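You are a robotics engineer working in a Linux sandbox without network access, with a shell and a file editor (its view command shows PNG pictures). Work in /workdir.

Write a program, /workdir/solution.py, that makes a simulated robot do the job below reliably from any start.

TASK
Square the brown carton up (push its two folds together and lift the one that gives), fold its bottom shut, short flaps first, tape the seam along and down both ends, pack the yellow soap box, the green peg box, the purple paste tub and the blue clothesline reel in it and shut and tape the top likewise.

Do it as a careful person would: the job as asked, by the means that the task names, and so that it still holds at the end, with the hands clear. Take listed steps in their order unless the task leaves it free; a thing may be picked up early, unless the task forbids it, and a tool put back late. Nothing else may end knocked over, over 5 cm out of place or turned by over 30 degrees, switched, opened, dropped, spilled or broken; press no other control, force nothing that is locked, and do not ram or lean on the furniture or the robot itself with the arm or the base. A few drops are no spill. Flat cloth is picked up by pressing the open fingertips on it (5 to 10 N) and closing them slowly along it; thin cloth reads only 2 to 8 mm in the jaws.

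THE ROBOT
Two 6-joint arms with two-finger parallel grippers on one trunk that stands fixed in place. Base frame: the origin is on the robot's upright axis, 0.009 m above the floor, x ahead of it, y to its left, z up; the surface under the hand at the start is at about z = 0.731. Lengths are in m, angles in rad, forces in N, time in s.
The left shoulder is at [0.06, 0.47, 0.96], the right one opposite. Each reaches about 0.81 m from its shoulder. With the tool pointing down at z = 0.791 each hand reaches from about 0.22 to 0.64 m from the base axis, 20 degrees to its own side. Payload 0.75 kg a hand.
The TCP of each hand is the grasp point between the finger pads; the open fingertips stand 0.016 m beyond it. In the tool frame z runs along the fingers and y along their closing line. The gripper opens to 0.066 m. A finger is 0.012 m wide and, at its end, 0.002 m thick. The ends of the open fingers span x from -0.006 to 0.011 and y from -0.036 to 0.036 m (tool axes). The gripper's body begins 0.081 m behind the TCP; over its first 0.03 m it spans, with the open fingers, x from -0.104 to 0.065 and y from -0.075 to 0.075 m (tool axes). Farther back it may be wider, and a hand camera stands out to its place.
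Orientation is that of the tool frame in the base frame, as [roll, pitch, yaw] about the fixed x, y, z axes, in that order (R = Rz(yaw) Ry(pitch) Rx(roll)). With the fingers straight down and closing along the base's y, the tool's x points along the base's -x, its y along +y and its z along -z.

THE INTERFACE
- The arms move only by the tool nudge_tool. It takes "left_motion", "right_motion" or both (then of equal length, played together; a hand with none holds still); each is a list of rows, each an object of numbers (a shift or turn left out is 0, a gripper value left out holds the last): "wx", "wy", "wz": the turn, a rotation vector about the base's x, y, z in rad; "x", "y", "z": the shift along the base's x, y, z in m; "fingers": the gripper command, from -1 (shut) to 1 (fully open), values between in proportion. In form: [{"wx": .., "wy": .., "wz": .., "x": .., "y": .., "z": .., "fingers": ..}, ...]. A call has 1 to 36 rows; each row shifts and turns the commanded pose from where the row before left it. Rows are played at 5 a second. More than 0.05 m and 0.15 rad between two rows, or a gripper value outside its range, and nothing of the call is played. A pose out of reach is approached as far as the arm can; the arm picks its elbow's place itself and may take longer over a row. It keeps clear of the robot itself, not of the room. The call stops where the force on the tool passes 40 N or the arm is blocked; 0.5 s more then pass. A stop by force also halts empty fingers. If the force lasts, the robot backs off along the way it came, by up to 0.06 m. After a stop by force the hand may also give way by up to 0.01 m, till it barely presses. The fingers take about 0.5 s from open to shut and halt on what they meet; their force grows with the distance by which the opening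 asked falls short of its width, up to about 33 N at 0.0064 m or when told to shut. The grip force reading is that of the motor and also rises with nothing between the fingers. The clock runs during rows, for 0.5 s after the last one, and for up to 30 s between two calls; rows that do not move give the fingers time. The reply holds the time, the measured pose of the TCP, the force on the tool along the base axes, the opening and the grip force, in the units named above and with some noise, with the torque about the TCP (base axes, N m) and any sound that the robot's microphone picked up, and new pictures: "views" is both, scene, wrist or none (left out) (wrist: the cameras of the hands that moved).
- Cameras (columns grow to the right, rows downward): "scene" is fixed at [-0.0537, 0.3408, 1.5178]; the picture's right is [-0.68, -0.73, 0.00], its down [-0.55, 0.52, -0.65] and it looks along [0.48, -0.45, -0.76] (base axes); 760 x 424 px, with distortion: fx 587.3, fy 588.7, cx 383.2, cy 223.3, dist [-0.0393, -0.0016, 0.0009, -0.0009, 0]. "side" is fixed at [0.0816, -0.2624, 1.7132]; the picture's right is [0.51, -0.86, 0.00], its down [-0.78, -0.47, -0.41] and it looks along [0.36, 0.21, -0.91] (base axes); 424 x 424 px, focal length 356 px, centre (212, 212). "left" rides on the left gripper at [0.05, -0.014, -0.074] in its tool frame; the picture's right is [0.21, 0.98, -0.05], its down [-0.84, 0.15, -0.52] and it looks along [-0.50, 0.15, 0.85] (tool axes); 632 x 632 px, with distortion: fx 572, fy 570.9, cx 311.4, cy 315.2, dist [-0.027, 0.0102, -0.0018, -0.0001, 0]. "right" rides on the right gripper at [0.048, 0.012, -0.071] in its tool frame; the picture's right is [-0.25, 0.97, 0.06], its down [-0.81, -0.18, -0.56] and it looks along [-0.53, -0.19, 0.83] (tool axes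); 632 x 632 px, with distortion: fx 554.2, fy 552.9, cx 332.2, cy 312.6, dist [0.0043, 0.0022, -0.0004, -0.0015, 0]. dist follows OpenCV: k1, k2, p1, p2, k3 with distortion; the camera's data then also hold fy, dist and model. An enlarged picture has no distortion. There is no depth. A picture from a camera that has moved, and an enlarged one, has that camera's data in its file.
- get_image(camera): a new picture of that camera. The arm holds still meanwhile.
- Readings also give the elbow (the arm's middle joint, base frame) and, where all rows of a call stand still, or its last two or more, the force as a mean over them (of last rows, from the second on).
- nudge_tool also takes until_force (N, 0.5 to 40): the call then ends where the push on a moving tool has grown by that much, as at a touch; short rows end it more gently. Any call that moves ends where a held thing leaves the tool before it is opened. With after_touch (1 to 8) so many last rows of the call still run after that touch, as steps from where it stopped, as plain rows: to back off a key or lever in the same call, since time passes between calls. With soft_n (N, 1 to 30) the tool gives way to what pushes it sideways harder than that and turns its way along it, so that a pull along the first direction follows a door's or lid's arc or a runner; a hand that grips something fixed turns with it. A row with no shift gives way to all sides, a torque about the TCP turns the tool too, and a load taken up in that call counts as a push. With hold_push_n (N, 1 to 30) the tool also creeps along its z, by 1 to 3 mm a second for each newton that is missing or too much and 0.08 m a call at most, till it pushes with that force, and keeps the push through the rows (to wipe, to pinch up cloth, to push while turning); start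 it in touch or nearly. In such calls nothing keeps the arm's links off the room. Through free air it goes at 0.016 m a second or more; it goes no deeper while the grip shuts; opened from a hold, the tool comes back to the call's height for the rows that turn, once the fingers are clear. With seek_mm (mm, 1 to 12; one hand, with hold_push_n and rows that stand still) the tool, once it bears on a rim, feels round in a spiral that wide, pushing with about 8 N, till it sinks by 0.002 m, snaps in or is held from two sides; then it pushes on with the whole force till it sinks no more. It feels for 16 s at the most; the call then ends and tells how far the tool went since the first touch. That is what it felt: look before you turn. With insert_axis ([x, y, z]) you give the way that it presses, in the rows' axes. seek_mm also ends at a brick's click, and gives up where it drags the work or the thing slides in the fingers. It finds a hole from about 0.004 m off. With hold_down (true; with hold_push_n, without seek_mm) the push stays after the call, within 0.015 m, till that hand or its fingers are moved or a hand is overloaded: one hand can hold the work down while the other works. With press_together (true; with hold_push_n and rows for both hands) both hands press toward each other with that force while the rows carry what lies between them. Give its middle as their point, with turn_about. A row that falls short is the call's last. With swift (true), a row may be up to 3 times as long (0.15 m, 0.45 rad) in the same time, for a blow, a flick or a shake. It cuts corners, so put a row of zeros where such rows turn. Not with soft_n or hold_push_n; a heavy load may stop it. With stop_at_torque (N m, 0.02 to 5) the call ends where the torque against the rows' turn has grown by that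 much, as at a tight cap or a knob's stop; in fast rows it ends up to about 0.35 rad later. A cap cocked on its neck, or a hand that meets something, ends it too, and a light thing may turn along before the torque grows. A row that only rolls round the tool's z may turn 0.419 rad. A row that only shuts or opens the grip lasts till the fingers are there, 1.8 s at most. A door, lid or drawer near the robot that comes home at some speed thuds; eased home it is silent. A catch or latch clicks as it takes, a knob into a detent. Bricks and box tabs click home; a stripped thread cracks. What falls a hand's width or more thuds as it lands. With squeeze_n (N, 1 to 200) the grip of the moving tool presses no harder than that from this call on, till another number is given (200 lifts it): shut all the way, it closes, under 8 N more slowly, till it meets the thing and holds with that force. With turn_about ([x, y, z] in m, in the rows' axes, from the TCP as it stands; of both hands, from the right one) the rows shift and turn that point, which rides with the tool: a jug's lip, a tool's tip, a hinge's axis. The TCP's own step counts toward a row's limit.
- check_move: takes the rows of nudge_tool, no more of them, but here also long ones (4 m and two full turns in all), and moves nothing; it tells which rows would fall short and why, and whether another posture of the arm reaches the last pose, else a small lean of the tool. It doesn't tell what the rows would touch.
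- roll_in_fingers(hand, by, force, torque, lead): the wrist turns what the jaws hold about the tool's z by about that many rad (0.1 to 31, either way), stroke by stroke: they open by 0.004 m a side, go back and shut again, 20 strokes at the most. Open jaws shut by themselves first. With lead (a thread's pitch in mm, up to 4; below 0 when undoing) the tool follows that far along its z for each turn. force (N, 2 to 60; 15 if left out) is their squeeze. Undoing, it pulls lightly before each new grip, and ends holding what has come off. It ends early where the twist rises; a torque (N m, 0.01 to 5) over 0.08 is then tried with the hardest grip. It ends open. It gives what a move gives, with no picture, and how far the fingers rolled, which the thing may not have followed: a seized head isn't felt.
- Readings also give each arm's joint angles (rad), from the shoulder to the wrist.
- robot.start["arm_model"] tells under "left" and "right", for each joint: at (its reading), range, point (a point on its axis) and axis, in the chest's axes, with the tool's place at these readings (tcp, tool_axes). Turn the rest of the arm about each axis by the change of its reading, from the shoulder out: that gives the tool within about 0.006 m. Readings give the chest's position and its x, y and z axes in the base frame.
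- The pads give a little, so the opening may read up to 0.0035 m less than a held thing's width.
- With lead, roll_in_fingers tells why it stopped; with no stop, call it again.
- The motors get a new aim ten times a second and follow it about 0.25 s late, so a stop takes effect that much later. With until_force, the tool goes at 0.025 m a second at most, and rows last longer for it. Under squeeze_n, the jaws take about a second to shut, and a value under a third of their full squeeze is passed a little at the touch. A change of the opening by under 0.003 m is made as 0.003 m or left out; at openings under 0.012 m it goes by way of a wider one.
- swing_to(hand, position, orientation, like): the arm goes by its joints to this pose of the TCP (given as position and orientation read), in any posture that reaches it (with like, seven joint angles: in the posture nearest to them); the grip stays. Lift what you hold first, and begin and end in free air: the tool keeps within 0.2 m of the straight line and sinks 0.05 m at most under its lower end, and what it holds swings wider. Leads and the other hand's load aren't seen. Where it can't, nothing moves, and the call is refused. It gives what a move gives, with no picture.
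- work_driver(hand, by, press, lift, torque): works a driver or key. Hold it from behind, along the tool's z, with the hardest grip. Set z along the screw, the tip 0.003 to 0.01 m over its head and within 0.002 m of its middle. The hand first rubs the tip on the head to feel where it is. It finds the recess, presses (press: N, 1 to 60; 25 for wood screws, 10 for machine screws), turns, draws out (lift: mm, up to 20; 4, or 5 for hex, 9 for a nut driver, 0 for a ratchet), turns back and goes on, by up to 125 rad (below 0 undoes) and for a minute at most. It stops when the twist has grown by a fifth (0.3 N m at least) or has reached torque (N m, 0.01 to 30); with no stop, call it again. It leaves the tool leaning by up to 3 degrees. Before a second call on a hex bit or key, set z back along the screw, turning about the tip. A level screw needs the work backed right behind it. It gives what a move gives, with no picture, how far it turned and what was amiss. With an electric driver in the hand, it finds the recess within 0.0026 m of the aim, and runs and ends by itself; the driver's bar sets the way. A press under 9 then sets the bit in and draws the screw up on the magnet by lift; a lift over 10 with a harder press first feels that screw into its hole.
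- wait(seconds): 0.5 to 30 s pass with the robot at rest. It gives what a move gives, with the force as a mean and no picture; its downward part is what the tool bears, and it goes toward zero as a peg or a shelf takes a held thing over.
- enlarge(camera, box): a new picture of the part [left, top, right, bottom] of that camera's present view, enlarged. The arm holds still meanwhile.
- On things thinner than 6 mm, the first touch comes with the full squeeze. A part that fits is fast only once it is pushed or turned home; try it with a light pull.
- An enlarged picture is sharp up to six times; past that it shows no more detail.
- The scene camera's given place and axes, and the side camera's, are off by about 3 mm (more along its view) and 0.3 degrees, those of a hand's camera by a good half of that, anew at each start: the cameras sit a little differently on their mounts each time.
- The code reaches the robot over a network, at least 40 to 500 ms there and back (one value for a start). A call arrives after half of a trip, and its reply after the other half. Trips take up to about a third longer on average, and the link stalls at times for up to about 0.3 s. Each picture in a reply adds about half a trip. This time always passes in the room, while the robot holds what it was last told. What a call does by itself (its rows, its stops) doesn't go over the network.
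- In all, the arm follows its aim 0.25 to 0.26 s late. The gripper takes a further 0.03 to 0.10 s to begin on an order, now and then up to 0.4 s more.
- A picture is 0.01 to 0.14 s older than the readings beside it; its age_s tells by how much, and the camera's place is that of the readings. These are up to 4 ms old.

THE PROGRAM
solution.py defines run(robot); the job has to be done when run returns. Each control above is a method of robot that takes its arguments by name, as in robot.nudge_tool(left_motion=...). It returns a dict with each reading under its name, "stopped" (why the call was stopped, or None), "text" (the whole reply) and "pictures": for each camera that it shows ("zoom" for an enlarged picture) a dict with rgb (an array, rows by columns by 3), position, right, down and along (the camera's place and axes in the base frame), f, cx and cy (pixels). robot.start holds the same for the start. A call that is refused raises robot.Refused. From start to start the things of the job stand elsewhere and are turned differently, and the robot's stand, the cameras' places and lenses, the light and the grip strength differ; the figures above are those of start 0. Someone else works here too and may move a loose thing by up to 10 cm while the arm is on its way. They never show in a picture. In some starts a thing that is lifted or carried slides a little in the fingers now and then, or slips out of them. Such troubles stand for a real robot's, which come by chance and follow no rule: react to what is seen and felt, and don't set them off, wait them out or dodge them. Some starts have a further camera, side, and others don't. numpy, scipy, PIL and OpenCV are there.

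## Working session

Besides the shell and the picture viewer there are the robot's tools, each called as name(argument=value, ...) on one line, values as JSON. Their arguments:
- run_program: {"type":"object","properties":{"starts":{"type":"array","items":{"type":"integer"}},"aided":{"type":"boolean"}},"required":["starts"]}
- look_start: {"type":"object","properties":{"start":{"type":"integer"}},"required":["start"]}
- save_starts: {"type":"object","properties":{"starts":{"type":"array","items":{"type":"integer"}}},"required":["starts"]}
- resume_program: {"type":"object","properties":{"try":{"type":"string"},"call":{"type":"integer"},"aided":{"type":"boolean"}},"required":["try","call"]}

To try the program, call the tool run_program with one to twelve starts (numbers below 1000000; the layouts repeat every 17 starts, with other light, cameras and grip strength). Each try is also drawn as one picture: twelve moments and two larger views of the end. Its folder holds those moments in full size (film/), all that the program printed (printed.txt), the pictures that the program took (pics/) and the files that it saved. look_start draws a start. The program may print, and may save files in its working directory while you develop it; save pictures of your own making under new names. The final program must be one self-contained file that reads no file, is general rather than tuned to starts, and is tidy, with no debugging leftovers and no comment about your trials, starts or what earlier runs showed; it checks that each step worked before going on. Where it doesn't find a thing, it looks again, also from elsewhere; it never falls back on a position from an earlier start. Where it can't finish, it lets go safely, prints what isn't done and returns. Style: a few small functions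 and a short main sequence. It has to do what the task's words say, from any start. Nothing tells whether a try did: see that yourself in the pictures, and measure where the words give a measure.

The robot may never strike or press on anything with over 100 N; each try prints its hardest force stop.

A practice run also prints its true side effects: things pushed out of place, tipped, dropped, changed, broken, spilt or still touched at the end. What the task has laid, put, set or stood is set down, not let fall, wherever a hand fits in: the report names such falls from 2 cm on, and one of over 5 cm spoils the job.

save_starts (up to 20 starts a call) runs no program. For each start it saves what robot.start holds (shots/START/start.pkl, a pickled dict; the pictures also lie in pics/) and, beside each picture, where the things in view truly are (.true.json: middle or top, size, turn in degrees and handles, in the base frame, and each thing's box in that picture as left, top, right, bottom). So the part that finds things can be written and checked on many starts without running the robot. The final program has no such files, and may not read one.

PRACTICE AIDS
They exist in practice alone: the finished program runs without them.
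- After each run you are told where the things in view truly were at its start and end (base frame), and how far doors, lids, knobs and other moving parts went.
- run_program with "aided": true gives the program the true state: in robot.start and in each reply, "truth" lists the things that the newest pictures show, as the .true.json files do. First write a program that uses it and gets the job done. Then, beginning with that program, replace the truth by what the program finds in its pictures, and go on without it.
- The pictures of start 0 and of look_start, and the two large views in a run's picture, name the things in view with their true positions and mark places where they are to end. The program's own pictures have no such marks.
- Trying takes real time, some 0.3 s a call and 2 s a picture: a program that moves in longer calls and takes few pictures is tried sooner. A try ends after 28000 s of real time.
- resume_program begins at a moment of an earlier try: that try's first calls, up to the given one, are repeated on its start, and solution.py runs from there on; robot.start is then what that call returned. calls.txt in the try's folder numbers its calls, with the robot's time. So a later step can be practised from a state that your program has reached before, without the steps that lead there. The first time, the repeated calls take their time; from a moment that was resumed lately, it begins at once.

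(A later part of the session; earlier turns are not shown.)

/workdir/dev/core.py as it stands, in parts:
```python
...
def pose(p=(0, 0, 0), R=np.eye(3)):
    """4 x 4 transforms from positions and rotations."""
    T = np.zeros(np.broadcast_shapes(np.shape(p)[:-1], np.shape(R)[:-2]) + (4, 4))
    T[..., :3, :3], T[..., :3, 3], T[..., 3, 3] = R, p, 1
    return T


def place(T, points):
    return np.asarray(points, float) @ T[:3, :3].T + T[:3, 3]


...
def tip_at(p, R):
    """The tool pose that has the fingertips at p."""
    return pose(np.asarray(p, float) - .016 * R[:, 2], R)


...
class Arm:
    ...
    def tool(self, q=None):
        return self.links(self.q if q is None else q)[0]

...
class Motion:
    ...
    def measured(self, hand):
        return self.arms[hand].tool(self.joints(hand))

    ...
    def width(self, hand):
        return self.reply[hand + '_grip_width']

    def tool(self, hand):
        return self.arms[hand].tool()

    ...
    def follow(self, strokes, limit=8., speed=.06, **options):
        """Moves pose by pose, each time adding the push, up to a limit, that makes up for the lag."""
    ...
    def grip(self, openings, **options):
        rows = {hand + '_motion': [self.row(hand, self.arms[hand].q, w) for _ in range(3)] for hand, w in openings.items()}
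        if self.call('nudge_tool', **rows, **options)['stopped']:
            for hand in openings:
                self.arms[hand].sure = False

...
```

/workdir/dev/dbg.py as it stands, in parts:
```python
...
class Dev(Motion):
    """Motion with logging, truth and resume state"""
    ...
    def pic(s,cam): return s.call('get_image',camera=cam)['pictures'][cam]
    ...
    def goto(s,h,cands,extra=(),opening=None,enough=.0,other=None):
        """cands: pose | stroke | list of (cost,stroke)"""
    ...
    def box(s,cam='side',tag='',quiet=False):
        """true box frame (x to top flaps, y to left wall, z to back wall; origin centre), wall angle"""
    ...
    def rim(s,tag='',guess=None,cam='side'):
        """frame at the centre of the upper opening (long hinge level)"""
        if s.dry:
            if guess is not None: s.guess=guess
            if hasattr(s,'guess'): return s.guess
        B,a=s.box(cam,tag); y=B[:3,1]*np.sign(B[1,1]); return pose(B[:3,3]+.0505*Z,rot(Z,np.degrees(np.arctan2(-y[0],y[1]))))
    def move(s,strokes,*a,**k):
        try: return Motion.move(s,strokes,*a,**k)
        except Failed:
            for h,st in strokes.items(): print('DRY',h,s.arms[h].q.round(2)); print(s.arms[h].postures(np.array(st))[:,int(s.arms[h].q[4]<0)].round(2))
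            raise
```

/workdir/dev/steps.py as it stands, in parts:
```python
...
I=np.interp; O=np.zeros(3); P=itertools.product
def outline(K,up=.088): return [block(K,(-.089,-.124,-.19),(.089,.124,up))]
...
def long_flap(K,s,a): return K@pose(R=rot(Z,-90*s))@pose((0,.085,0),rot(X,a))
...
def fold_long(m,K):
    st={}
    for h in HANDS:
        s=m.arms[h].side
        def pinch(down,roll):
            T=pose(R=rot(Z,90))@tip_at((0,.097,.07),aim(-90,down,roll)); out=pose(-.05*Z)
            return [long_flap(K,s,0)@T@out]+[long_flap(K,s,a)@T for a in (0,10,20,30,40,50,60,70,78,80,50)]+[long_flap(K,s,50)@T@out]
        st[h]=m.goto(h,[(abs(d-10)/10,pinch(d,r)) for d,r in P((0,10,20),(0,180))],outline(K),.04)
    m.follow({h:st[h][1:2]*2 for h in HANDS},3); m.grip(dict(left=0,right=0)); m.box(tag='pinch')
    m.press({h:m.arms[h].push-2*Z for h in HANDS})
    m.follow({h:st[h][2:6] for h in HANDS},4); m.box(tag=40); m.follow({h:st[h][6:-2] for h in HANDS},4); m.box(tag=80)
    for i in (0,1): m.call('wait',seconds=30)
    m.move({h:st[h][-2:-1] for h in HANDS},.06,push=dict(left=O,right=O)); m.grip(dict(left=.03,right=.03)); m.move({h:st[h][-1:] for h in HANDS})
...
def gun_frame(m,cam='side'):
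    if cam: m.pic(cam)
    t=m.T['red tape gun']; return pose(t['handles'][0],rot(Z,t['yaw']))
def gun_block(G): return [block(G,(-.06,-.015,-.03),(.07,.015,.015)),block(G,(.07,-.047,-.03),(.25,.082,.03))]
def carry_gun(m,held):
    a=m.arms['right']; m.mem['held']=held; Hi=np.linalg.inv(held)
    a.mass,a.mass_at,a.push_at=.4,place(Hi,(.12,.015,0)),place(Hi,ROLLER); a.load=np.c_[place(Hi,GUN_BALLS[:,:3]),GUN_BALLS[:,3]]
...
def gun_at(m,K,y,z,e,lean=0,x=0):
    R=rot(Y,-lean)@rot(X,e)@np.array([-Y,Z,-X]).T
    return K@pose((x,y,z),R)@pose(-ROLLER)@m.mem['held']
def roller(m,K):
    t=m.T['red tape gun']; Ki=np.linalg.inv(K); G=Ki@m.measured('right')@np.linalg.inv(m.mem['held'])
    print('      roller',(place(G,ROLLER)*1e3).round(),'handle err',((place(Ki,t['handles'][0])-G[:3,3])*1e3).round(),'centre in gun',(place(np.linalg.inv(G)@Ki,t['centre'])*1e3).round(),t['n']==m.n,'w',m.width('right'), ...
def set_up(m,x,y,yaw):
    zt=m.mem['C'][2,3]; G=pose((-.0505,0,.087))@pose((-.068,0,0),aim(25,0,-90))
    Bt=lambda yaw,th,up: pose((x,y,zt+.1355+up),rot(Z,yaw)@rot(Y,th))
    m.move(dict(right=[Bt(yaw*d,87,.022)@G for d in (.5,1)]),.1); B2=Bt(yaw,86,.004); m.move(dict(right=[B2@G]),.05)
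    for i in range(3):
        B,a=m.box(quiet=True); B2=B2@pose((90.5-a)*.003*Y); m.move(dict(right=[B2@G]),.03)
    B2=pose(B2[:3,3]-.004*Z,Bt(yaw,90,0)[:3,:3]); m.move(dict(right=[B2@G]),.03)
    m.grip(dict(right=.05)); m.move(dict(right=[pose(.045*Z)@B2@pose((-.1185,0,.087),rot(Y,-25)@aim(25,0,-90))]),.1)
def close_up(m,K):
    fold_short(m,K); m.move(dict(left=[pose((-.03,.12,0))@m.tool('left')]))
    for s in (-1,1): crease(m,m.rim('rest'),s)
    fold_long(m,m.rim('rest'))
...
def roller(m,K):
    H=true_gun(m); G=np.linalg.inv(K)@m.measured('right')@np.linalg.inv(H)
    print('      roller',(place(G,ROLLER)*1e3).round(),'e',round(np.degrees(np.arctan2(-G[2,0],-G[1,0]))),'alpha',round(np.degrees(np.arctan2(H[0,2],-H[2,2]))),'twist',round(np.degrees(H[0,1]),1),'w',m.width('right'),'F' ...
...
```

View /workdir/pics/layouts.png

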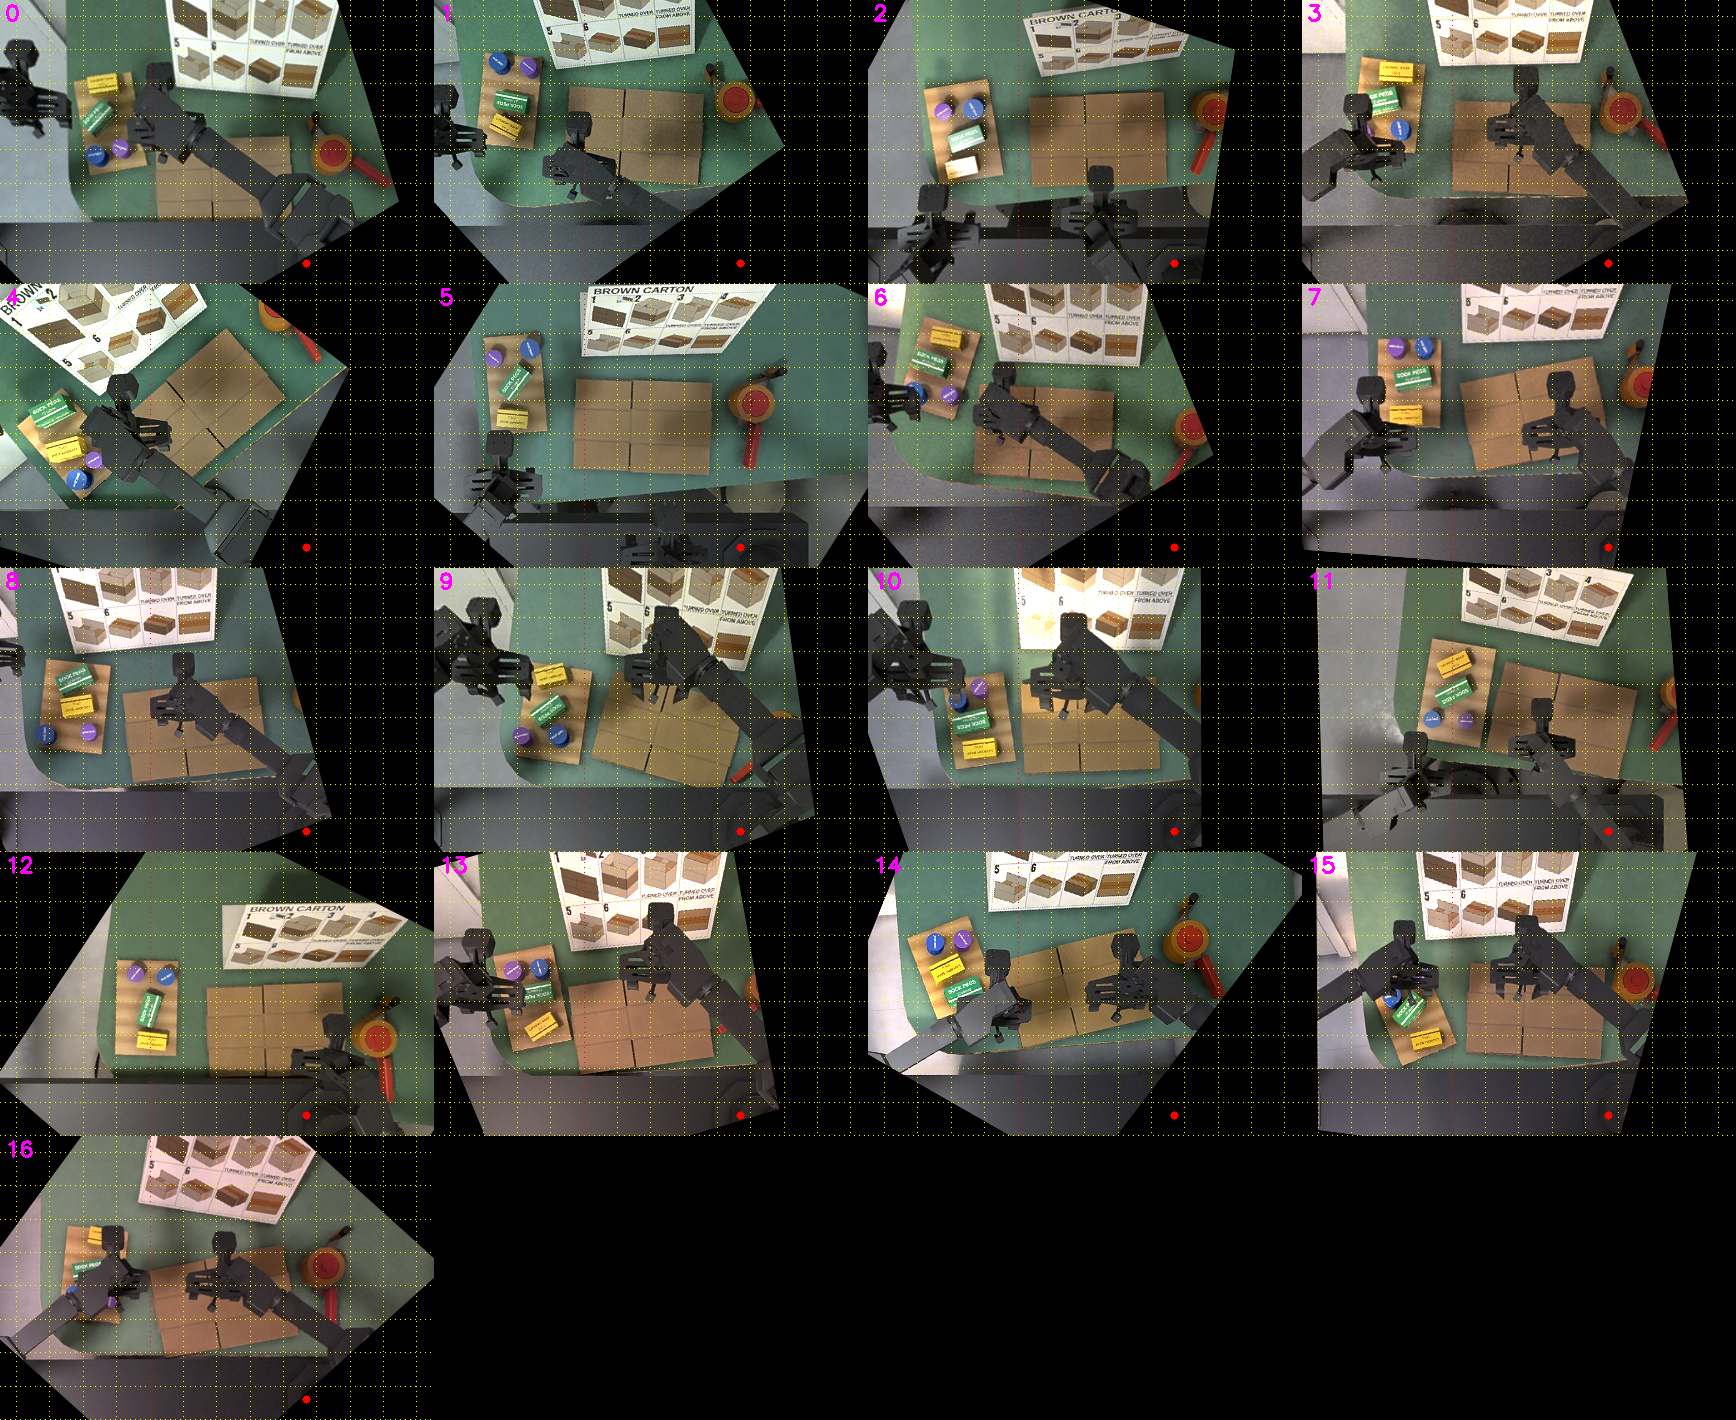

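View /workdir/start0/pics/000_scene.png

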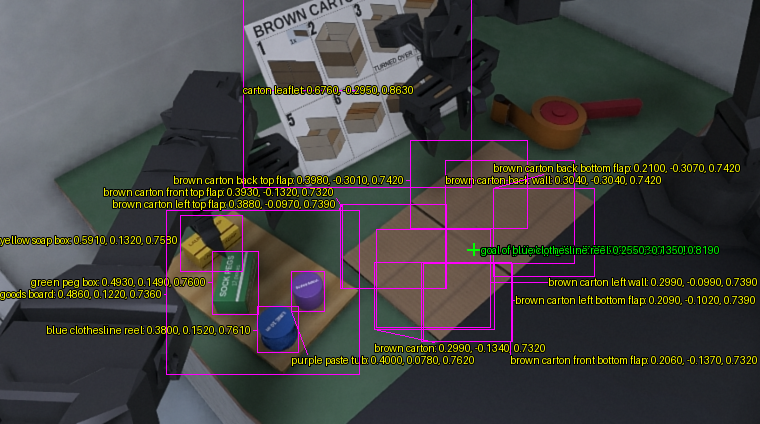

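```bash
cd /workdir
for r in 023 025 027 031; do echo "== $r"; cat runs/${r}_*/solution.py; done; cat dev/d dev/m dev/dry.py
```

```text
== 023
import sys; sys.path.insert(0,'/workdir/dev')
from dbg import *
def run(robot):
    m=Dev(robot,('022',6)); c=m.T['brown carton']; C=m.mem['C']=pose((.429,-.085,.742),rot(Z,-2)); R=C[:3,:3]
    P=lambda x,y,z,R: C@tip_at((x,y,z),R)
    def look(tag=''):
        m.pic('side'); t=m.T['brown carton']; a=180-m.T['brown carton back wall']['now']; print('  ',m.n,tag,'a',round(a,1),'tilt',t['tilt'],(place(np.linalg.inv(C),t['centre'])*1e3).round(),m.tips(C)); return a
    RL=aim(-90,70,-90); RR=lambda l:aim(90,l,90)
    m.move(dict(left=[P(0,.128,.03,RL),P(0,.128,.001,RL)],right=[P(0,-.3,.03,RR(74)),P(0,-.3,.001,RR(74))]),.04); look('down')
    m.move(dict(right=[P(0,-.3,.012,RR(74)),P(0,-.285,.012,RR(74))]),.05); look('at')
    m.press(dict(left=R@vec(0,-8,-2),right=R@vec(0,8,0))); look('8N')
    m.move(dict(right=[P(0,-.284,.04,RR(70)),P(0,-.284,.04,RR(48))]),.05); look('lean')
    for F in (14,20,26):
        m.press(dict(left=R@vec(0,-F,-2),right=R@vec(0,F,0)))
        if look(F)>6: break
    else: return
    arc=lambda a,dy=0,l=48: P(0,-.115+dy-.172*np.cos(np.radians(a)),.006+.172*np.sin(np.radians(a)),RR(l))
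    m.move(dict(right=[arc(a) for a in range(15,41,5)]),.05); look(40)
    m.move(dict(right=[arc(a,-(a-40)*.0025,55) for a in range(45,81,5)],left=[P(0,.128-(a-40)*.0025,.003,aim(-90,70-(a-40)*.5,-90)) for a in range(45,81,5)]),.06,push=dict(left=R@vec(0,-10,0),right=R@vec(0,10,-3))); look(80)
    m.call('wait',seconds=30); look('30s')
    m.move(dict(right=[arc(90,-.1,70)]),.05,push=dict(right=R@vec(0,7,-14)),views='both'); look(90)
== 025
import sys; sys.path.insert(0,'/workdir/dev')
from dbg import *
def run(robot):
    m=Dev(robot,('023',24)); C=m.mem['C']; R=C[:3,:3]
    P=lambda x,y,z,R: C@tip_at((x,y,z),R)
    def look(tag=''):
        m.pic('side'); t=m.T['brown carton']; a=180-m.T['brown carton back wall']['now']; print('  ',m.n,tag,'a',round(a,1),'tilt',t['tilt'],(place(np.linalg.inv(C),t['centre'])*1e3).round(),m.tips(C)); return a
    RR=lambda l:aim(90,l,90)
    arc=lambda a,r=.17,l=70: P(0,-.24-r*np.cos(np.radians(a)),.008+r*np.sin(np.radians(a)),RR(l))
    m.move(dict(left=[P(0,.04,.06,aim(-90,45,-90)),P(0,.1,.15,aim(-90,45,-90)),P(0,.2,.25,aim(-90,50,-90))],right=[arc(100)]),push=dict(left=0*Z,right=R@vec(0,2,-14))); look('leftgone')
    for top in (125,150,170):
        m.move(dict(right=[arc(a) for a in range(105,top+1,5)]),.06,push=dict(right=R@vec(0,0,-8))); look(top)
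        m.move(dict(right=[arc(a) for a in range(top,94,-5)]),.06,push=dict(right=R@vec(0,0,-5))); look('back')
        m.move(dict(right=[arc(90,.2)]),.02,push=dict(right=0*Z)); a=look('free')
        m.call('wait',seconds=20); a=look('20s')
        if a>85: break
        m.move(dict(right=[arc(a,.2),arc(a,.171)]),.06); m.press(dict(right=R@vec(0,10*np.cos(np.radians(a)),-10*np.sin(np.radians(a)))))
        m.move(dict(right=[arc(x) for x in np.linspace(a,100,6)]),.06,push=dict(right=R@vec(0,2,-14))); look(100)
== 027
import sys; sys.path.insert(0,'/workdir/dev')
from dbg import *
def run(robot):
    m=Dev(robot,('025',26)); C=m.mem['C']; R=C[:3,:3]
    P=lambda x,y,z,R: C@tip_at((x,y,z),R)
    RR=lambda l:aim(90,l,90)
    arc=lambda a,r=.17,l=70: P(0,-.24-r*np.cos(np.radians(a)),.008+r*np.sin(np.radians(a)),RR(l))
    m.move(dict(right=[arc(a) for a in np.linspace(105,129,6)]),.06,push=dict(right=R@vec(0,0,-8))); m.box(tag='over')
    m.call('wait',seconds=30); m.call('wait',seconds=30); m.box(tag='over')
    m.move(dict(right=[arc(a) for a in range(125,94,-5)]),.06,push=dict(right=R@vec(0,0,-5)))
    m.move(dict(right=[arc(90,.2)]),.02,push=dict(right=0*Z)); B,a=m.box(tag='free')
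    bx=[block(B,(-.137,-.16,-.09),(.137,.16,.09))]
    zc=.02; yc=-zc/np.tan(np.radians(a))
    def G(h,out,tilt): s=m.arms[h].side; return tip_at((0,yc+s*(.124+out),zc),aim(-90*s,tilt,0))
    B1=pose(B[:3,3]+.1*Z,B[:3,:3]); roll=[B1@pose(R=rot(Y,r)) for r in (0,30,60,90)]; tl=(28,14,0,-14)
    B2=roll[-1].copy(); B2[2,3]=C[2,3]+.137
    for h in HANDS: m.goto(h,[pose(.08*Z)@B@G(h,.03,28),B@G(h,.03,28),B@G(h,0,28)]+[T@G(h,0,t) for T,t in zip(roll,tl)]+[B2@G(h,0,tl[-1])],bx,.045)
    m.move({h:[B@G(h,.03,28)] for h in HANDS}); m.move({h:[B@G(h,.002,28)] for h in HANDS},.05); m.box(tag='at')
    m.press({h:-m.arms[h].side*7*B[:3,1] for h in HANDS}); m.box(tag='squeezed')
    m.move({h:[B1@G(h,.002,28)] for h in HANDS}); m.box(tag='lifted')
    m.move({h:[T@G(h,.002,t) for T,t in zip(roll,tl)] for h in HANDS},.08); m.box(tag='rolled')
    m.move({h:[B2@G(h,.002,tl[-1])] for h in HANDS},.04); m.box(tag='down')
    m.press({h:0*Z for h in HANDS}); m.move({h:[B2@G(h,.03,tl[-1])] for h in HANDS},.05,views='scene'); m.box(tag='free')
== 031
import sys; sys.path.insert(0,'/workdir/dev')
from dbg import *
def run(robot):
    m=Dev(robot,('027',34)); C=m.mem['C']; B,a=m.box(); zt=C[2,3]
    bx=[block(B,(-.137,-.13,-.09),(.137,.13,.09))]
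    def G(phi,back=0,roll=90): return pose((-.0505,0,.087),rot(Y,phi))@pose((-.068,0,0),aim(25,0,roll))@pose(-back*Z)
    def Bt(th,up): return pose((B[0,3],B[1,3]+.06*th/90,zt+up+.1355*np.sin(np.radians(th))+.089*abs(np.cos(np.radians(th)))),B[:3,:3]@rot(Y,th))
    cands=[(0,[B@pose(-.012*Z)@G(20,.06,r),B@pose(-.012*Z)@G(20,0,r),Bt(20,.01)@G(0,0,r),Bt(45,.02)@G(3,0,r),Bt(70,.03)@G(6,0,r),Bt(90,.025)@G(8,0,r),Bt(90,0)@G(0,0,r),Bt(90,0)@G(0,.06,r)]) for r in (-90,)]
    st=m.goto('right',cands,bx,.05)
    m.move(dict(right=st[1:2]),.06); m.box(tag='at'); m.pic('right')
    m.grip(dict(right=0)); m.box(tag='shut'); m.show()
    for i in range(2,7):
        m.move(dict(right=st[i:i+1]),.06); m.box(tag=i)
    m.grip(dict(right=.04)); m.move(dict(right=st[7:]),.06,views='scene'); m.box(tag='free')
#!/bin/bash
python3 /workdir/dev/dry.py "$@" 2>&1 | grep -i 'goto\|error\|fail\|nan\|solution.py\|^ *\[\|DRY' | cut -c1-200
#!/bin/bash
# m cols scale [glob...] : montage of newest run's pictures into pics/a.png
d=$(ls -d /workdir/runs/* | tail -1); [ -n "$R" ] && d=$(ls -d /workdir/runs/$R* | tail -1); cd $d/pics; c=$1; s=$2; shift; shift
if [ $# -eq 0 ]; then f=$(ls *.png | grep -v '^000'); else f=$(ls $@); fi
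python3 /workdir/dev/mont.py /workdir/pics/a.png $c $s $f
"""dry.py START | dry.py START RUN CALL : kinematic dry run of solution.py"""
import sys,pickle,json,glob,runpy,os; sys.path.insert(0,'/workdir/dev')
from core import *
class Fake:
    class Refused(Exception): pass
    def __init__(s,n,st=None):
        s.start=pickle.load(open(f'/workdir/shots/{n}/start.pkl','rb')); T={}
        for f in glob.glob(f'/workdir/shots/{n}/pics/*.true.json'):
            t=json.load(open(f))
            for x in (t if isinstance(t,list) else t['things']): T[x['name']]=x
        s.start['truth']=list(T.values()); s.a={h:Arm(h) for h in HANDS}
        for h,a in s.a.items(): q=np.delete(s.start[h+'_joint angles'],2)*a.signs; a.q=q-a.droop(q); a.sent=a.tool()
        if st:
            d=pickle.load(open(glob.glob(f'/workdir/runs/{st[0]}*/st/{st[1]}.pkl')[0],'rb')); s.start.update(d['reply']); s.start['truth']=list(d['T'].values())
            for h,a in s.a.items(): a.q=d['arms'][h]['q']-d['arms'][h]['offset']; a.sent=d['arms'][h]['sent']
        s.r=dict(s.start,text='',stopped=None)
    def out(s):
        for h,a in s.a.items():
            q=a.q+a.droop(a.q); T=a.tool(q); s.r[h+'_position']=T[:3,3]; s.r[h+'_orientation']=Rotation.from_matrix(T[:3,:3]).as_euler('xyz'); s.r[h+'_joint angles']=np.insert(q*a.signs,2,0)
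        return dict(s.r)
    def nudge_tool(s,**k):
        for h,a in s.a.items():
            rows=k.get(h+'_motion',[]); assert len(rows)<=36
            for r in rows:
                d=vec(*[r.get(c,0) for c in 'xyz']); w=vec(*[r.get('w'+c,0) for c in 'xyz']); assert np.linalg.norm(d)<=.05 and np.linalg.norm(w)<=.15,(d,w)
                a.sent=pose(a.sent[:3,3]+d,Rotation.from_rotvec(w).as_matrix()@a.sent[:3,:3]); p=a.trace(a.sent[None],a.q)
                if p is not None: a.q=p[0]
                if 'fingers' in r: s.r[h+'_grip_width']=round((r['fingers']+1)*.033,4)
        s.r['t']+=.5+.2*max(len(k.get(h+'_motion',[])) for h in HANDS)
        return s.out()
    def swing_to(s,hand,position,orientation,like=None):
        a=s.a[hand]; a.sent=pose(position,Rotation.from_euler('xyz',orientation).as_matrix()); a.q=a.trace(a.sent[None],np.delete(like,2)*a.signs)[0]; return s.out()
    def get_image(s,camera): return s.out()
    def wait(s,seconds): return s.out()
    def enlarge(s,camera,box): r=s.out(); r['pictures']=dict(zoom=r['pictures'][camera]); return r
os.makedirs('/tmp/dry',exist_ok=True); os.chdir('/tmp/dry')
runpy.run_path('/workdir/solution.py')['run'](Fake(int(sys.argv[1]),sys.argv[2:] or None))
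```

```bash
cd /workdir; cat >> dev/steps.py <<'E'
def true_gun(m):
    t=m.T['red tape gun']; T=m.measured('right'); Gi=m.mem['held']@np.linalg.inv(T)
    if m.dry: return m.mem['held']
    h,c=place(Gi,t['handles'][0]),place(Gi,t['centre']); d=c-h-vec(.0936,.0165,0)
    D=pose(h,Rotation.from_rotvec((0,-d[2]/.0936,d[1]/.0936)).as_matrix())
    return np.linalg.inv(D)@m.mem['held']
def take_gun(m,K):
    G=m.mem['gun']=gun_frame(m)
    def stroke(twist):
        R=rot(Z,twist)@rot(Y,-18)@aim(0,90,180)
        return [G@pose(p,R) for p in [(.04,0,.09),(.04,0,-.006),(.066,0,-.006),(.055,0,.15)]]
    st=m.goto('right',[(abs(t)/4,stroke(t)) for t in (0,4,-4,8,-8,12,-12)],outline(K,.07)+gun_block(G),.045)
    m.follow(dict(right=st[1:2]*2),4); m.grip(dict(right=.033)); m.move(dict(right=st[2:3]),.025); m.grip(dict(right=0))
    G2=gun_frame(m); H=np.linalg.inv(G2)@m.measured('right'); print('rel',H[:3,3],m.width('right')); m.pic('right')
    carry_gun(m,pose((.055,0,-.008),rot(Y,-21)@aim(0,90,180)))
    m.move(dict(right=st[3:]),.08,push=dict(right=O)); m.pic('right')
def tape_path():
    """roller centre (y, z), inward normal angle, gun elevation"""
    r=.0125; P=[(-.122-r,z,0,92) for z in (-.055,-.03,-.01)]
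    P+=[(-.122-r*np.cos(a),.002+r*np.sin(a),np.degrees(a),92) for a in np.radians([0,30,60,90])]
    P+=[(y,.002+r,90,I(y,(-.122,.1),(92,30))) for y in (-.09,-.06,-.03,0,.03,.06,.09)]
    P+=[(.122-r*np.cos(a),.002+r*np.sin(a),np.degrees(a),30) for a in np.radians([90,120,150,180])]
    return P+[(.122+r,z,180,30) for z in (-.01,-.03,-.055)]
E
cat > solution.py <<'E'
import sys; sys.path.insert(0,'/workdir/dev')
from steps import *
def run(robot):
    m=Dev(robot,('031',51))
    set_up(m,.41,-.17,30)
    K=m.rim('free',guess=pose((.41,-.17,.9295),rot(Z,30)))
    close_up(m,K); K=m.rim('closed')
    m.move(dict(right=[pose((0,0,.06))@m.tool('right')]))
    take_gun(m,K)
    g=lambda *a: gun_at(m,K,*a)
    st=m.goto('right',[g(-.165,.03,92),g(-.165,-.055,92)]+[g(y,z,e) for y,z,n,e in tape_path()],outline(K,.07))
    m.box(tag='gun there'); roller(m,K); m.pic('right'); m.pic('left'); m.pic('scene')
E
dev/d 5 031 51
```

```text
   goto left cand [12] cost 0.93 [-1.21  0.25  1.76  1.34  0.38  0.04] [-1.14  0.56  1.04  0.29  0.89  1.11] gap 0.161
   goto right cand [0] cost 0.07 [ 0.02  0.63  1.14  0.96  1.9  -0.44] [ 0.22  0.42  1.28  0.66  1.66 -0.31] gap 0.139
   goto right cand [0] cost 0.04 [ 0.48  0.1   1.58 -0.08  1.02 -0.  ] [ 0.53  0.1   1.58 -0.11  1.03  0.06] gap 0.142
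   goto right cand [0] cost 0.02 [ 0.98  0.24  1.38 -0.12  1.09  0.47] [ 0.93  0.21  1.43 -0.1   1.07  0.41] gap 0.142
   goto left cand [2] cost 0.07 [-0.87  0.28  1.96  0.37 -0.52 -0.29] [-1.1   0.36  2.01 -0.29 -0.71  1.08] gap 0.088
   goto right cand [3] cost 2.5 [-0.12  0.51  1.58  1.06  2.01  0.88] [-0.02  0.81  1.18  1.15  2.12  1.88] gap 0.111
DRY right [-0.02  0.81  1.18  1.15  2.12  1.88]
[[-0.02  0.73  1.12  1.23  2.17  2.03]]
  File "/workdir/dev/dry.py", line 37, in <module>
    runpy.run_path('/workdir/solution.py')['run'](Fake(int(sys.argv[1]),sys.argv[2:] or None))
  File "/workdir/solution.py", line 8, in run
    raise Failed('a pose is out of reach')
core.Failed: a pose is out of reach
```

```bash
cd /workdir; python3 - <<'E'
s=open('dev/steps.py').read()
a=s.index("        s=m.arms[h].side\n        def pinch"); b=s.index("    m.follow({h:st[h][1:2]*2")
s=s[:a]+'''        s=-m.arms[h].side
        def pinch(down,roll):
            T=pose(R=rot(Z,-90))@tip_at((0,.097,.07-down*.0003),aim(-90,down,roll)); out=pose(-.05*Z)
            return [long_flap(K,s,0)@T@out]+[long_flap(K,s,a)@T for a in (0,10,20,30,40,50,60,70,78,80,50)]+[long_flap(K,s,50)@T@out]
        st[h]=m.goto(h,[(abs(d-10)/10,pinch(d,r)) for d,r in P((0,10,20,30,40),(0,180))],outline(K),.04)
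'''+s[b:]
open('dev/steps.py','w').write(s)
E
dev/d 5 031 51 | tail -n +5
```

```text
   goto left cand [2] cost 0.06 [-1.32  0.31  1.93 -0.53 -0.55  0.41] [-1.09  0.37  2.01  0.14 -0.7  -0.98] gap 0.106
[[ 0.05  1.2   0.43  1.54   nan -1.63]
 [ 0.12  1.05  0.71  1.49  1.96 -1.78]
 [ 0.11  0.99  0.84  1.46  1.97 -2.03]
 [ 0.11  0.94  0.95  1.43  1.97 -2.26]
 [ 0.1   0.9   1.04  1.41  1.97 -2.5 ]
 [ 0.09  0.88  1.11  1.38  1.96 -2.72]
 [ 0.08  0.87  1.17  1.36  1.96 -2.95]
 [ 0.08  0.86  1.21  1.34  1.96  3.12]
 [ 0.07  0.87  1.24  1.33  1.95  2.9 ]
 [ 0.07  0.88  1.26  1.32  1.95  2.73]
 [ 0.07  0.88  1.26  1.31  1.95  2.69]
 [ 0.08  0.87  1.17  1.36  1.96 -2.95]
 [ 0.    0.96  0.99  1.36  2.05 -2.87]]
[[ 0.05  1.2   0.43  1.54   nan  1.51]
 [ 0.12  1.05  0.71  1.49  1.96  1.36]
 [ 0.11  0.99  0.84  1.46  1.97  1.12]
 [ 0.11  0.94  0.95  1.43  1.97  0.88]
 [ 0.1   0.9   1.04  1.41  1.97  0.64]
 [ 0.09  0.88  1.11  1.38  1.96  0.42]
 [ 0.08  0.87  1.17  1.36  1.96  0.19]
 [ 0.08  0.86  1.21  1.34  1.96 -0.03]
 [ 0.07  0.87  1.24  1.33  1.95 -0.24]
 [ 0.07  0.88  1.26  1.32  1.95 -0.41]
 [ 0.07  0.88  1.26  1.31  1.95 -0.45]
 [ 0.08  0.87  1.17  1.36  1.96  0.19]
 [ 0.    0.96  0.99  1.36  2.05  0.27]]
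  File "/workdir/dev/dry.py", line 37, in <module>
    runpy.run_path('/workdir/solution.py')['run'](Fake(int(sys.argv[1]),sys.argv[2:] or None))
  File "/workdir/solution.py", line 7, in run
    st[h]=m.goto(h,[(abs(d-10)/10,pinch(d,r)) for d,r in P((0,10,20,30,40),(0,180))],outline(K),.04)
  File "/workdir/dev/dbg.py", line 70, in goto
    raise Failed('unreachable '+h)
core.Failed: unreachable right
```

```bash
cd /workdir; python3 - <<'E'
s=open('dev/steps.py').read()
s=s.replace("s=-m.arms[h].side\n        def pinch","s=m.arms[h].side\n        def pinch").replace("T=pose(R=rot(Z,-90))@tip_at((0,.097,.07-down*.0003)","T=pose(R=rot(Z,90))@tip_at((0,.097,.072-down*.0002)").replace("P((0,10,20,30,40),(0,180))","P((-20,-10,0,10,20),(0,180))")
open('dev/steps.py','w').write(s)
E
dev/d 5 031 51 | tail -n +5 | head -20
```

```text
   goto left cand [6] cost 0.07 [-0.87  0.28  1.96  0.37 -0.52 -0.29] [-1.1   0.36  2.01 -0.29 -0.71  1.08] gap 0.088
   goto right cand [7] cost 2.5 [-0.12  0.51  1.58  1.06  2.01  0.88] [-0.02  0.81  1.18  1.15  2.12  1.88] gap 0.111
DRY right [-0.02  0.81  1.18  1.15  2.12  1.88]
[[-0.02  0.73  1.12  1.23  2.17  2.03]]
  File "/workdir/dev/dry.py", line 37, in <module>
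    runpy.run_path('/workdir/solution.py')['run'](Fake(int(sys.argv[1]),sys.argv[2:] or None))
  File "/workdir/solution.py", line 8, in run
    raise Failed('a pose is out of reach')
core.Failed: a pose is out of reach
```

```bash
cd /workdir; sed -i 's/\.41,-\.17,30/.395,-.16,23/; s/(.41,-.17,.9295),rot(Z,30)/(.395,-.16,.9295),rot(Z,23)/' solution.py; dev/d 5 031 51 | tail -n +5 | head -20
```

```text
   goto left cand [6] cost 0.07 [-0.77  0.3   1.93  0.74 -0.6  -0.57] [-1.01  0.33  2.07  0.05 -0.71  0.85] gap 0.097
   goto right cand [7] cost 0.06 [-0.13  0.35  1.85  1.1   1.88  0.82] [-0.04  0.64  1.5   1.14  1.98  1.76] gap 0.121
   goto right cand [2] cost 4.38 [-0.03  0.03  2.3  -0.14  0.51 -2.82] [-0.04 -0.06  2.16 -0.1   0.73 -2.87] gap 0.008
   goto right cand [0] cost 4.92 [ 0.19 -0.33  2.08  0.83  0.28 -0.85] [ 1.5   0.84  1.03 -1.44  1.38  0.76] gap 0.096
```

resume_program(try="031_start5", call=51, aided=true)

```text
start 5: the program ran to its end; ended at 547 s after 128 calls; force stops 0; side effects: parcel gun is still touched; picture: runs/053_start5/film.png
truly, at the start (base frame, m): brown carton middle [0.429, -0.085, 0.744], turned -92.0 degrees; yellow soap box middle [0.455, 0.213, 0.772], turned 85.0 degrees; brown carton inside top [0.385, -0.084, 0.831], turned -92.0 degrees; green peg box middle [0.558, 0.206, 0.774], turned -37.0 degrees; purple paste tub middle [0.629, 0.265, 0.774], turned 51.0 degrees; blue clothesline reel middle [0.656, 0.163, 0.774], turned 21.0 degrees; goods board middle [0.553, 0.207, 0.749], turned -85.0 degrees; brown carton left bottom flap middle [0.341, -0.047, 0.751], turned to 0.0 degrees (shut 90.0, open 0.0); brown carton front bottom flap middle [0.336, -0.082, 0.744], turned to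 0.0 degrees (shut 90.0, open 0.0); brown carton back bottom flap middle [0.329, -0.252, 0.754], turned to 0.0 degrees (shut 90.0, open 0.0); brown carton left wall middle [0.431, -0.05, 0.751], turned to 2.0 degrees (shut 90.0, open 0.0); brown carton right bottom flap middle [0.332, -0.287, 0.747], turned to -0.0 degrees (shut 90.0, open 0.0); brown carton back wall middle [0.423, -0.255, 0.754], turned to 178.0 degrees (shut 90.0, open 0.0); brown carton left top flap middle [0.52, -0.054, 0.751], turned to 0.0 degrees (shut 90.0, open 0.0); brown carton front top flap middle [0.523, -0.089, 0.744], turned to 0.0 degrees (shut 90.0, open 0.0); brown carton back top flap middle [0.517, -0.259, 0.754], turned to 0.0 degrees (shut 90.0, open 0.0)
truly, at the end (base frame, m): brown carton middle [0.303, -0.175, 0.879], turned -65.0 degrees; yellow soap box middle [0.455, 0.213, 0.772], turned 85.0 degrees; brown carton inside top [0.382, -0.138, 0.923], turned -65.0 degrees; green peg box middle [0.558, 0.206, 0.774], turned -37.0 degrees; purple paste tub middle [0.629, 0.265, 0.774], turned 51.0 degrees; blue clothesline reel middle [0.656, 0.163, 0.774], turned 21.0 degrees; red tape gun middle [0.478, -0.344, 1.106], turned 39.0 degrees; brown carton left bottom flap middle [0.348, -0.07, 0.923], turned to 93.8 degrees (shut 90.0, open 0.0); brown carton left wall middle [0.332, -0.031, 0.879], turned to 87.7 degrees (shut 90.0, open 0.0); brown carton back bottom flap middle [0.435, -0.121, 0.959], turned to 46.6 degrees (shut 90.0, open 0.0); brown carton front bottom flap middle [0.332, -0.162, 0.959], turned to 47.4 degrees (shut 90.0, open 0.0); brown carton back wall middle [0.463, -0.107, 0.879], turned to 92.3 degrees (shut 90.0, open 0.0); brown carton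 right bottom flap middle [0.418, -0.212, 0.922], turned to 94.4 degrees (shut 90.0, open 0.0); brown carton back top flap middle [0.463, -0.107, 0.785], turned to 0.2 degrees (shut 90.0, open 0.0); brown carton front top flap middle [0.304, -0.175, 0.785], turned to 1.4 degrees (shut 90.0, open 0.0); brown carton right wall middle [0.435, -0.251, 0.879], turned to 87.7 degrees (shut 90.0, open 0.0)
truly, parts that move: brown carton left bottom flap turns from 90 (shut) to 0 (open) degrees: 0 at the start, 0 to 153.6 on the way, 93.8 at the end; brown carton front bottom flap turns from 90 (shut) to 0 (open) degrees: 0 at the start, -0.3 to 80.9 on the way, 47.4 at the end; brown carton back bottom flap turns from 90 (shut) to 0 (open) degrees: 0 at the start, -2.7 to 79.6 on the way, 46.6 at the end; brown carton left wall turns from 90 (shut) to 0 (open) degrees: 2 at the start, 2 to 89.4 on the way, 87.7 at the end; brown carton right bottom flap turns from 90 (shut) to 0 (open) degrees: -0 at the start, -0 to 154.7 on the way, 94.4 at the end; brown carton back wall turns from 90 (shut) to 0 (open) degrees: 178 at the start, 90.6 to 178 on the way, 92.3 at the end; brown carton left top flap turns from 90 (shut) to 0 (open) degrees: 0 at the start, 0 to 0 on the way, -0 at the end; brown carton front top flap turns from 90 (shut) to 0 (open) degrees: 0 at the start, 0 to 1.5 on the way, 1.4 at the end
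   63 free a 89.1 [ 384 -145  879] yaw23 tilt0 | l[150 220  60] P[0 0 0] r[98  5 99] P[0 0 0]
   77 40 a 87.3 [ 386 -146  879] yaw23 tilt0 B: f0 b1 l38 r38 T: f1 l-0 r-0 | l[-3 70 62] P[ 0 -2 -2] r[  2 -67  63] P[1 5 1]
   84 98 a 87.7 [ 386 -146  879] yaw23 tilt0 B: f-0 b0 l99 r96 T: f1 l-0 r-0 | l[-4 42  4] P[ 0 -3 -5] r[  0 -36   7] P[ 0  2 -3]
   90 rest a 87.9 [ 384 -146  879] yaw23 tilt0 B: f-0 b0 l59 r57 T: b0 l-0 r-0 | l[ 18 289 119] P[0 0 0] r[   0 -166  117] P[0 0 0]
   [102] TXT stopped in row 2 (right hand): the held thing left the tool; the commanded pose is now the measured one ['stopped in row 2 (right hand): the held thing left the tool; the commanded pose is now the measured one']
   106 deep a 87.2 [ 384 -144  879] yaw24 tilt0 B: f-0 b0 l59 r154 T: f1 b0 r-0 | l[ 21 287 119] P[0 0 0] r[  23 -111  -41] P[-2 -2 -3]
   112 rest a 87.5 [ 385 -147  879] yaw24 tilt0 B: f-0 b0 l59 r116 T: f1 b0 r-0 | l[ 20 291 119] P[0 0 0] r[ 28 -95 104] P[0 0 0]
   [124] TXT stopped in row 2 (right hand): the held thing left the tool; the commanded pose is now the measured one ['stopped in row 2 (right hand): the held thing left the tool; the commanded pose is now the measured one']
   128 deep a 87.7 [ 387 -148  879] yaw25 tilt0 B: f-0 b0 l154 r94 T: f1 b1 l-0 | l[ 25 292 119] P[0 0 0] r[ 25 112 -40] P[ 1  2 -5]
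   134 rest a 87.7 [ 386 -140  879] yaw24 tilt0 B: f-0 b0 l95 r94 T: f1 b1 l-0 | l[ 20 284 119] P[0 0 0] r[ 25  96 107] P[0 0 0]
   142 pinch a 87.8 [ 384 -142  879] yaw25 tilt0 B: f0 b1 l94 r94 T: f1 l-0 r0 | l[88 93 74] P[ 0  3 -1] r[-83 -96  70] P[1 0 0]
   148 40 a 87.8 [ 384 -140  879] yaw25 tilt0 B: f39 b38 l94 r94 T: f1 l-0 r0 | l[46 93 58] P[-1  4 -1] r[-40 -96  55] P[ 1 -1 -3]
   154 80 a 88.4 [ 383 -140  879] yaw25 tilt0 B: f81 b79 l94 r94 T: f1 l-0 r0 | l[20 93 16] P[-1  4 -1] r[-14 -97  13] P[ 0 -1 -4]
   160 closed a 87.7 [ 383 -141  879] yaw25 tilt0 B: f47 b47 l94 r94 T: b0 l-0 r0 | l[ 32 142  52] P[0 0 0] r[ -24 -144   51] P[0 0 0]
rel [ 0.0665  0.0045 -0.0053] 0.0227
   176 gun there a 87.7 [ 383 -141  879] yaw25 tilt0 B: f47 b47 l94 r94 T: f1 b0 l-0 | l[ 33 141  53] P[0 0 0] r[  22 -206  208] P[0 0 0]
      roller [  21. -170.   38.] e 92 alpha 29 twist 0.2 w 0.0218 F [ 0. -0. -6.]
```

```bash
cd /workdir; ls runs/053_start5/pics | tail -12; dev/m 3 0.6 '1*right.png' '1*left.png' '1*scene.png'
```

```text
207_right.json
207_right.png
209_right.json
209_right.png
211_side.json
211_side.png
212_right.json
212_right.png
213_left.json
213_left.png
214_scene.json
214_scene.pngls: cannot access '1*right.png': No such file or directory
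ls: cannot access '1*left.png': No such file or directory
ls: cannot access '1*scene.png': No such file or directory
Traceback (most recent call last):
  File "/workdir/dev/mont.py", line 5, in <module>
    h=max(i.shape[0] for i in ims); w=max(i.shape[1] for i in ims)
ValueError: max() iterable argument is empty
```

```bash
cd /workdir; dev/m 3 0.6 '2*right.png' '2*left.png' '2*scene.png'
```

```text
(no output)
```

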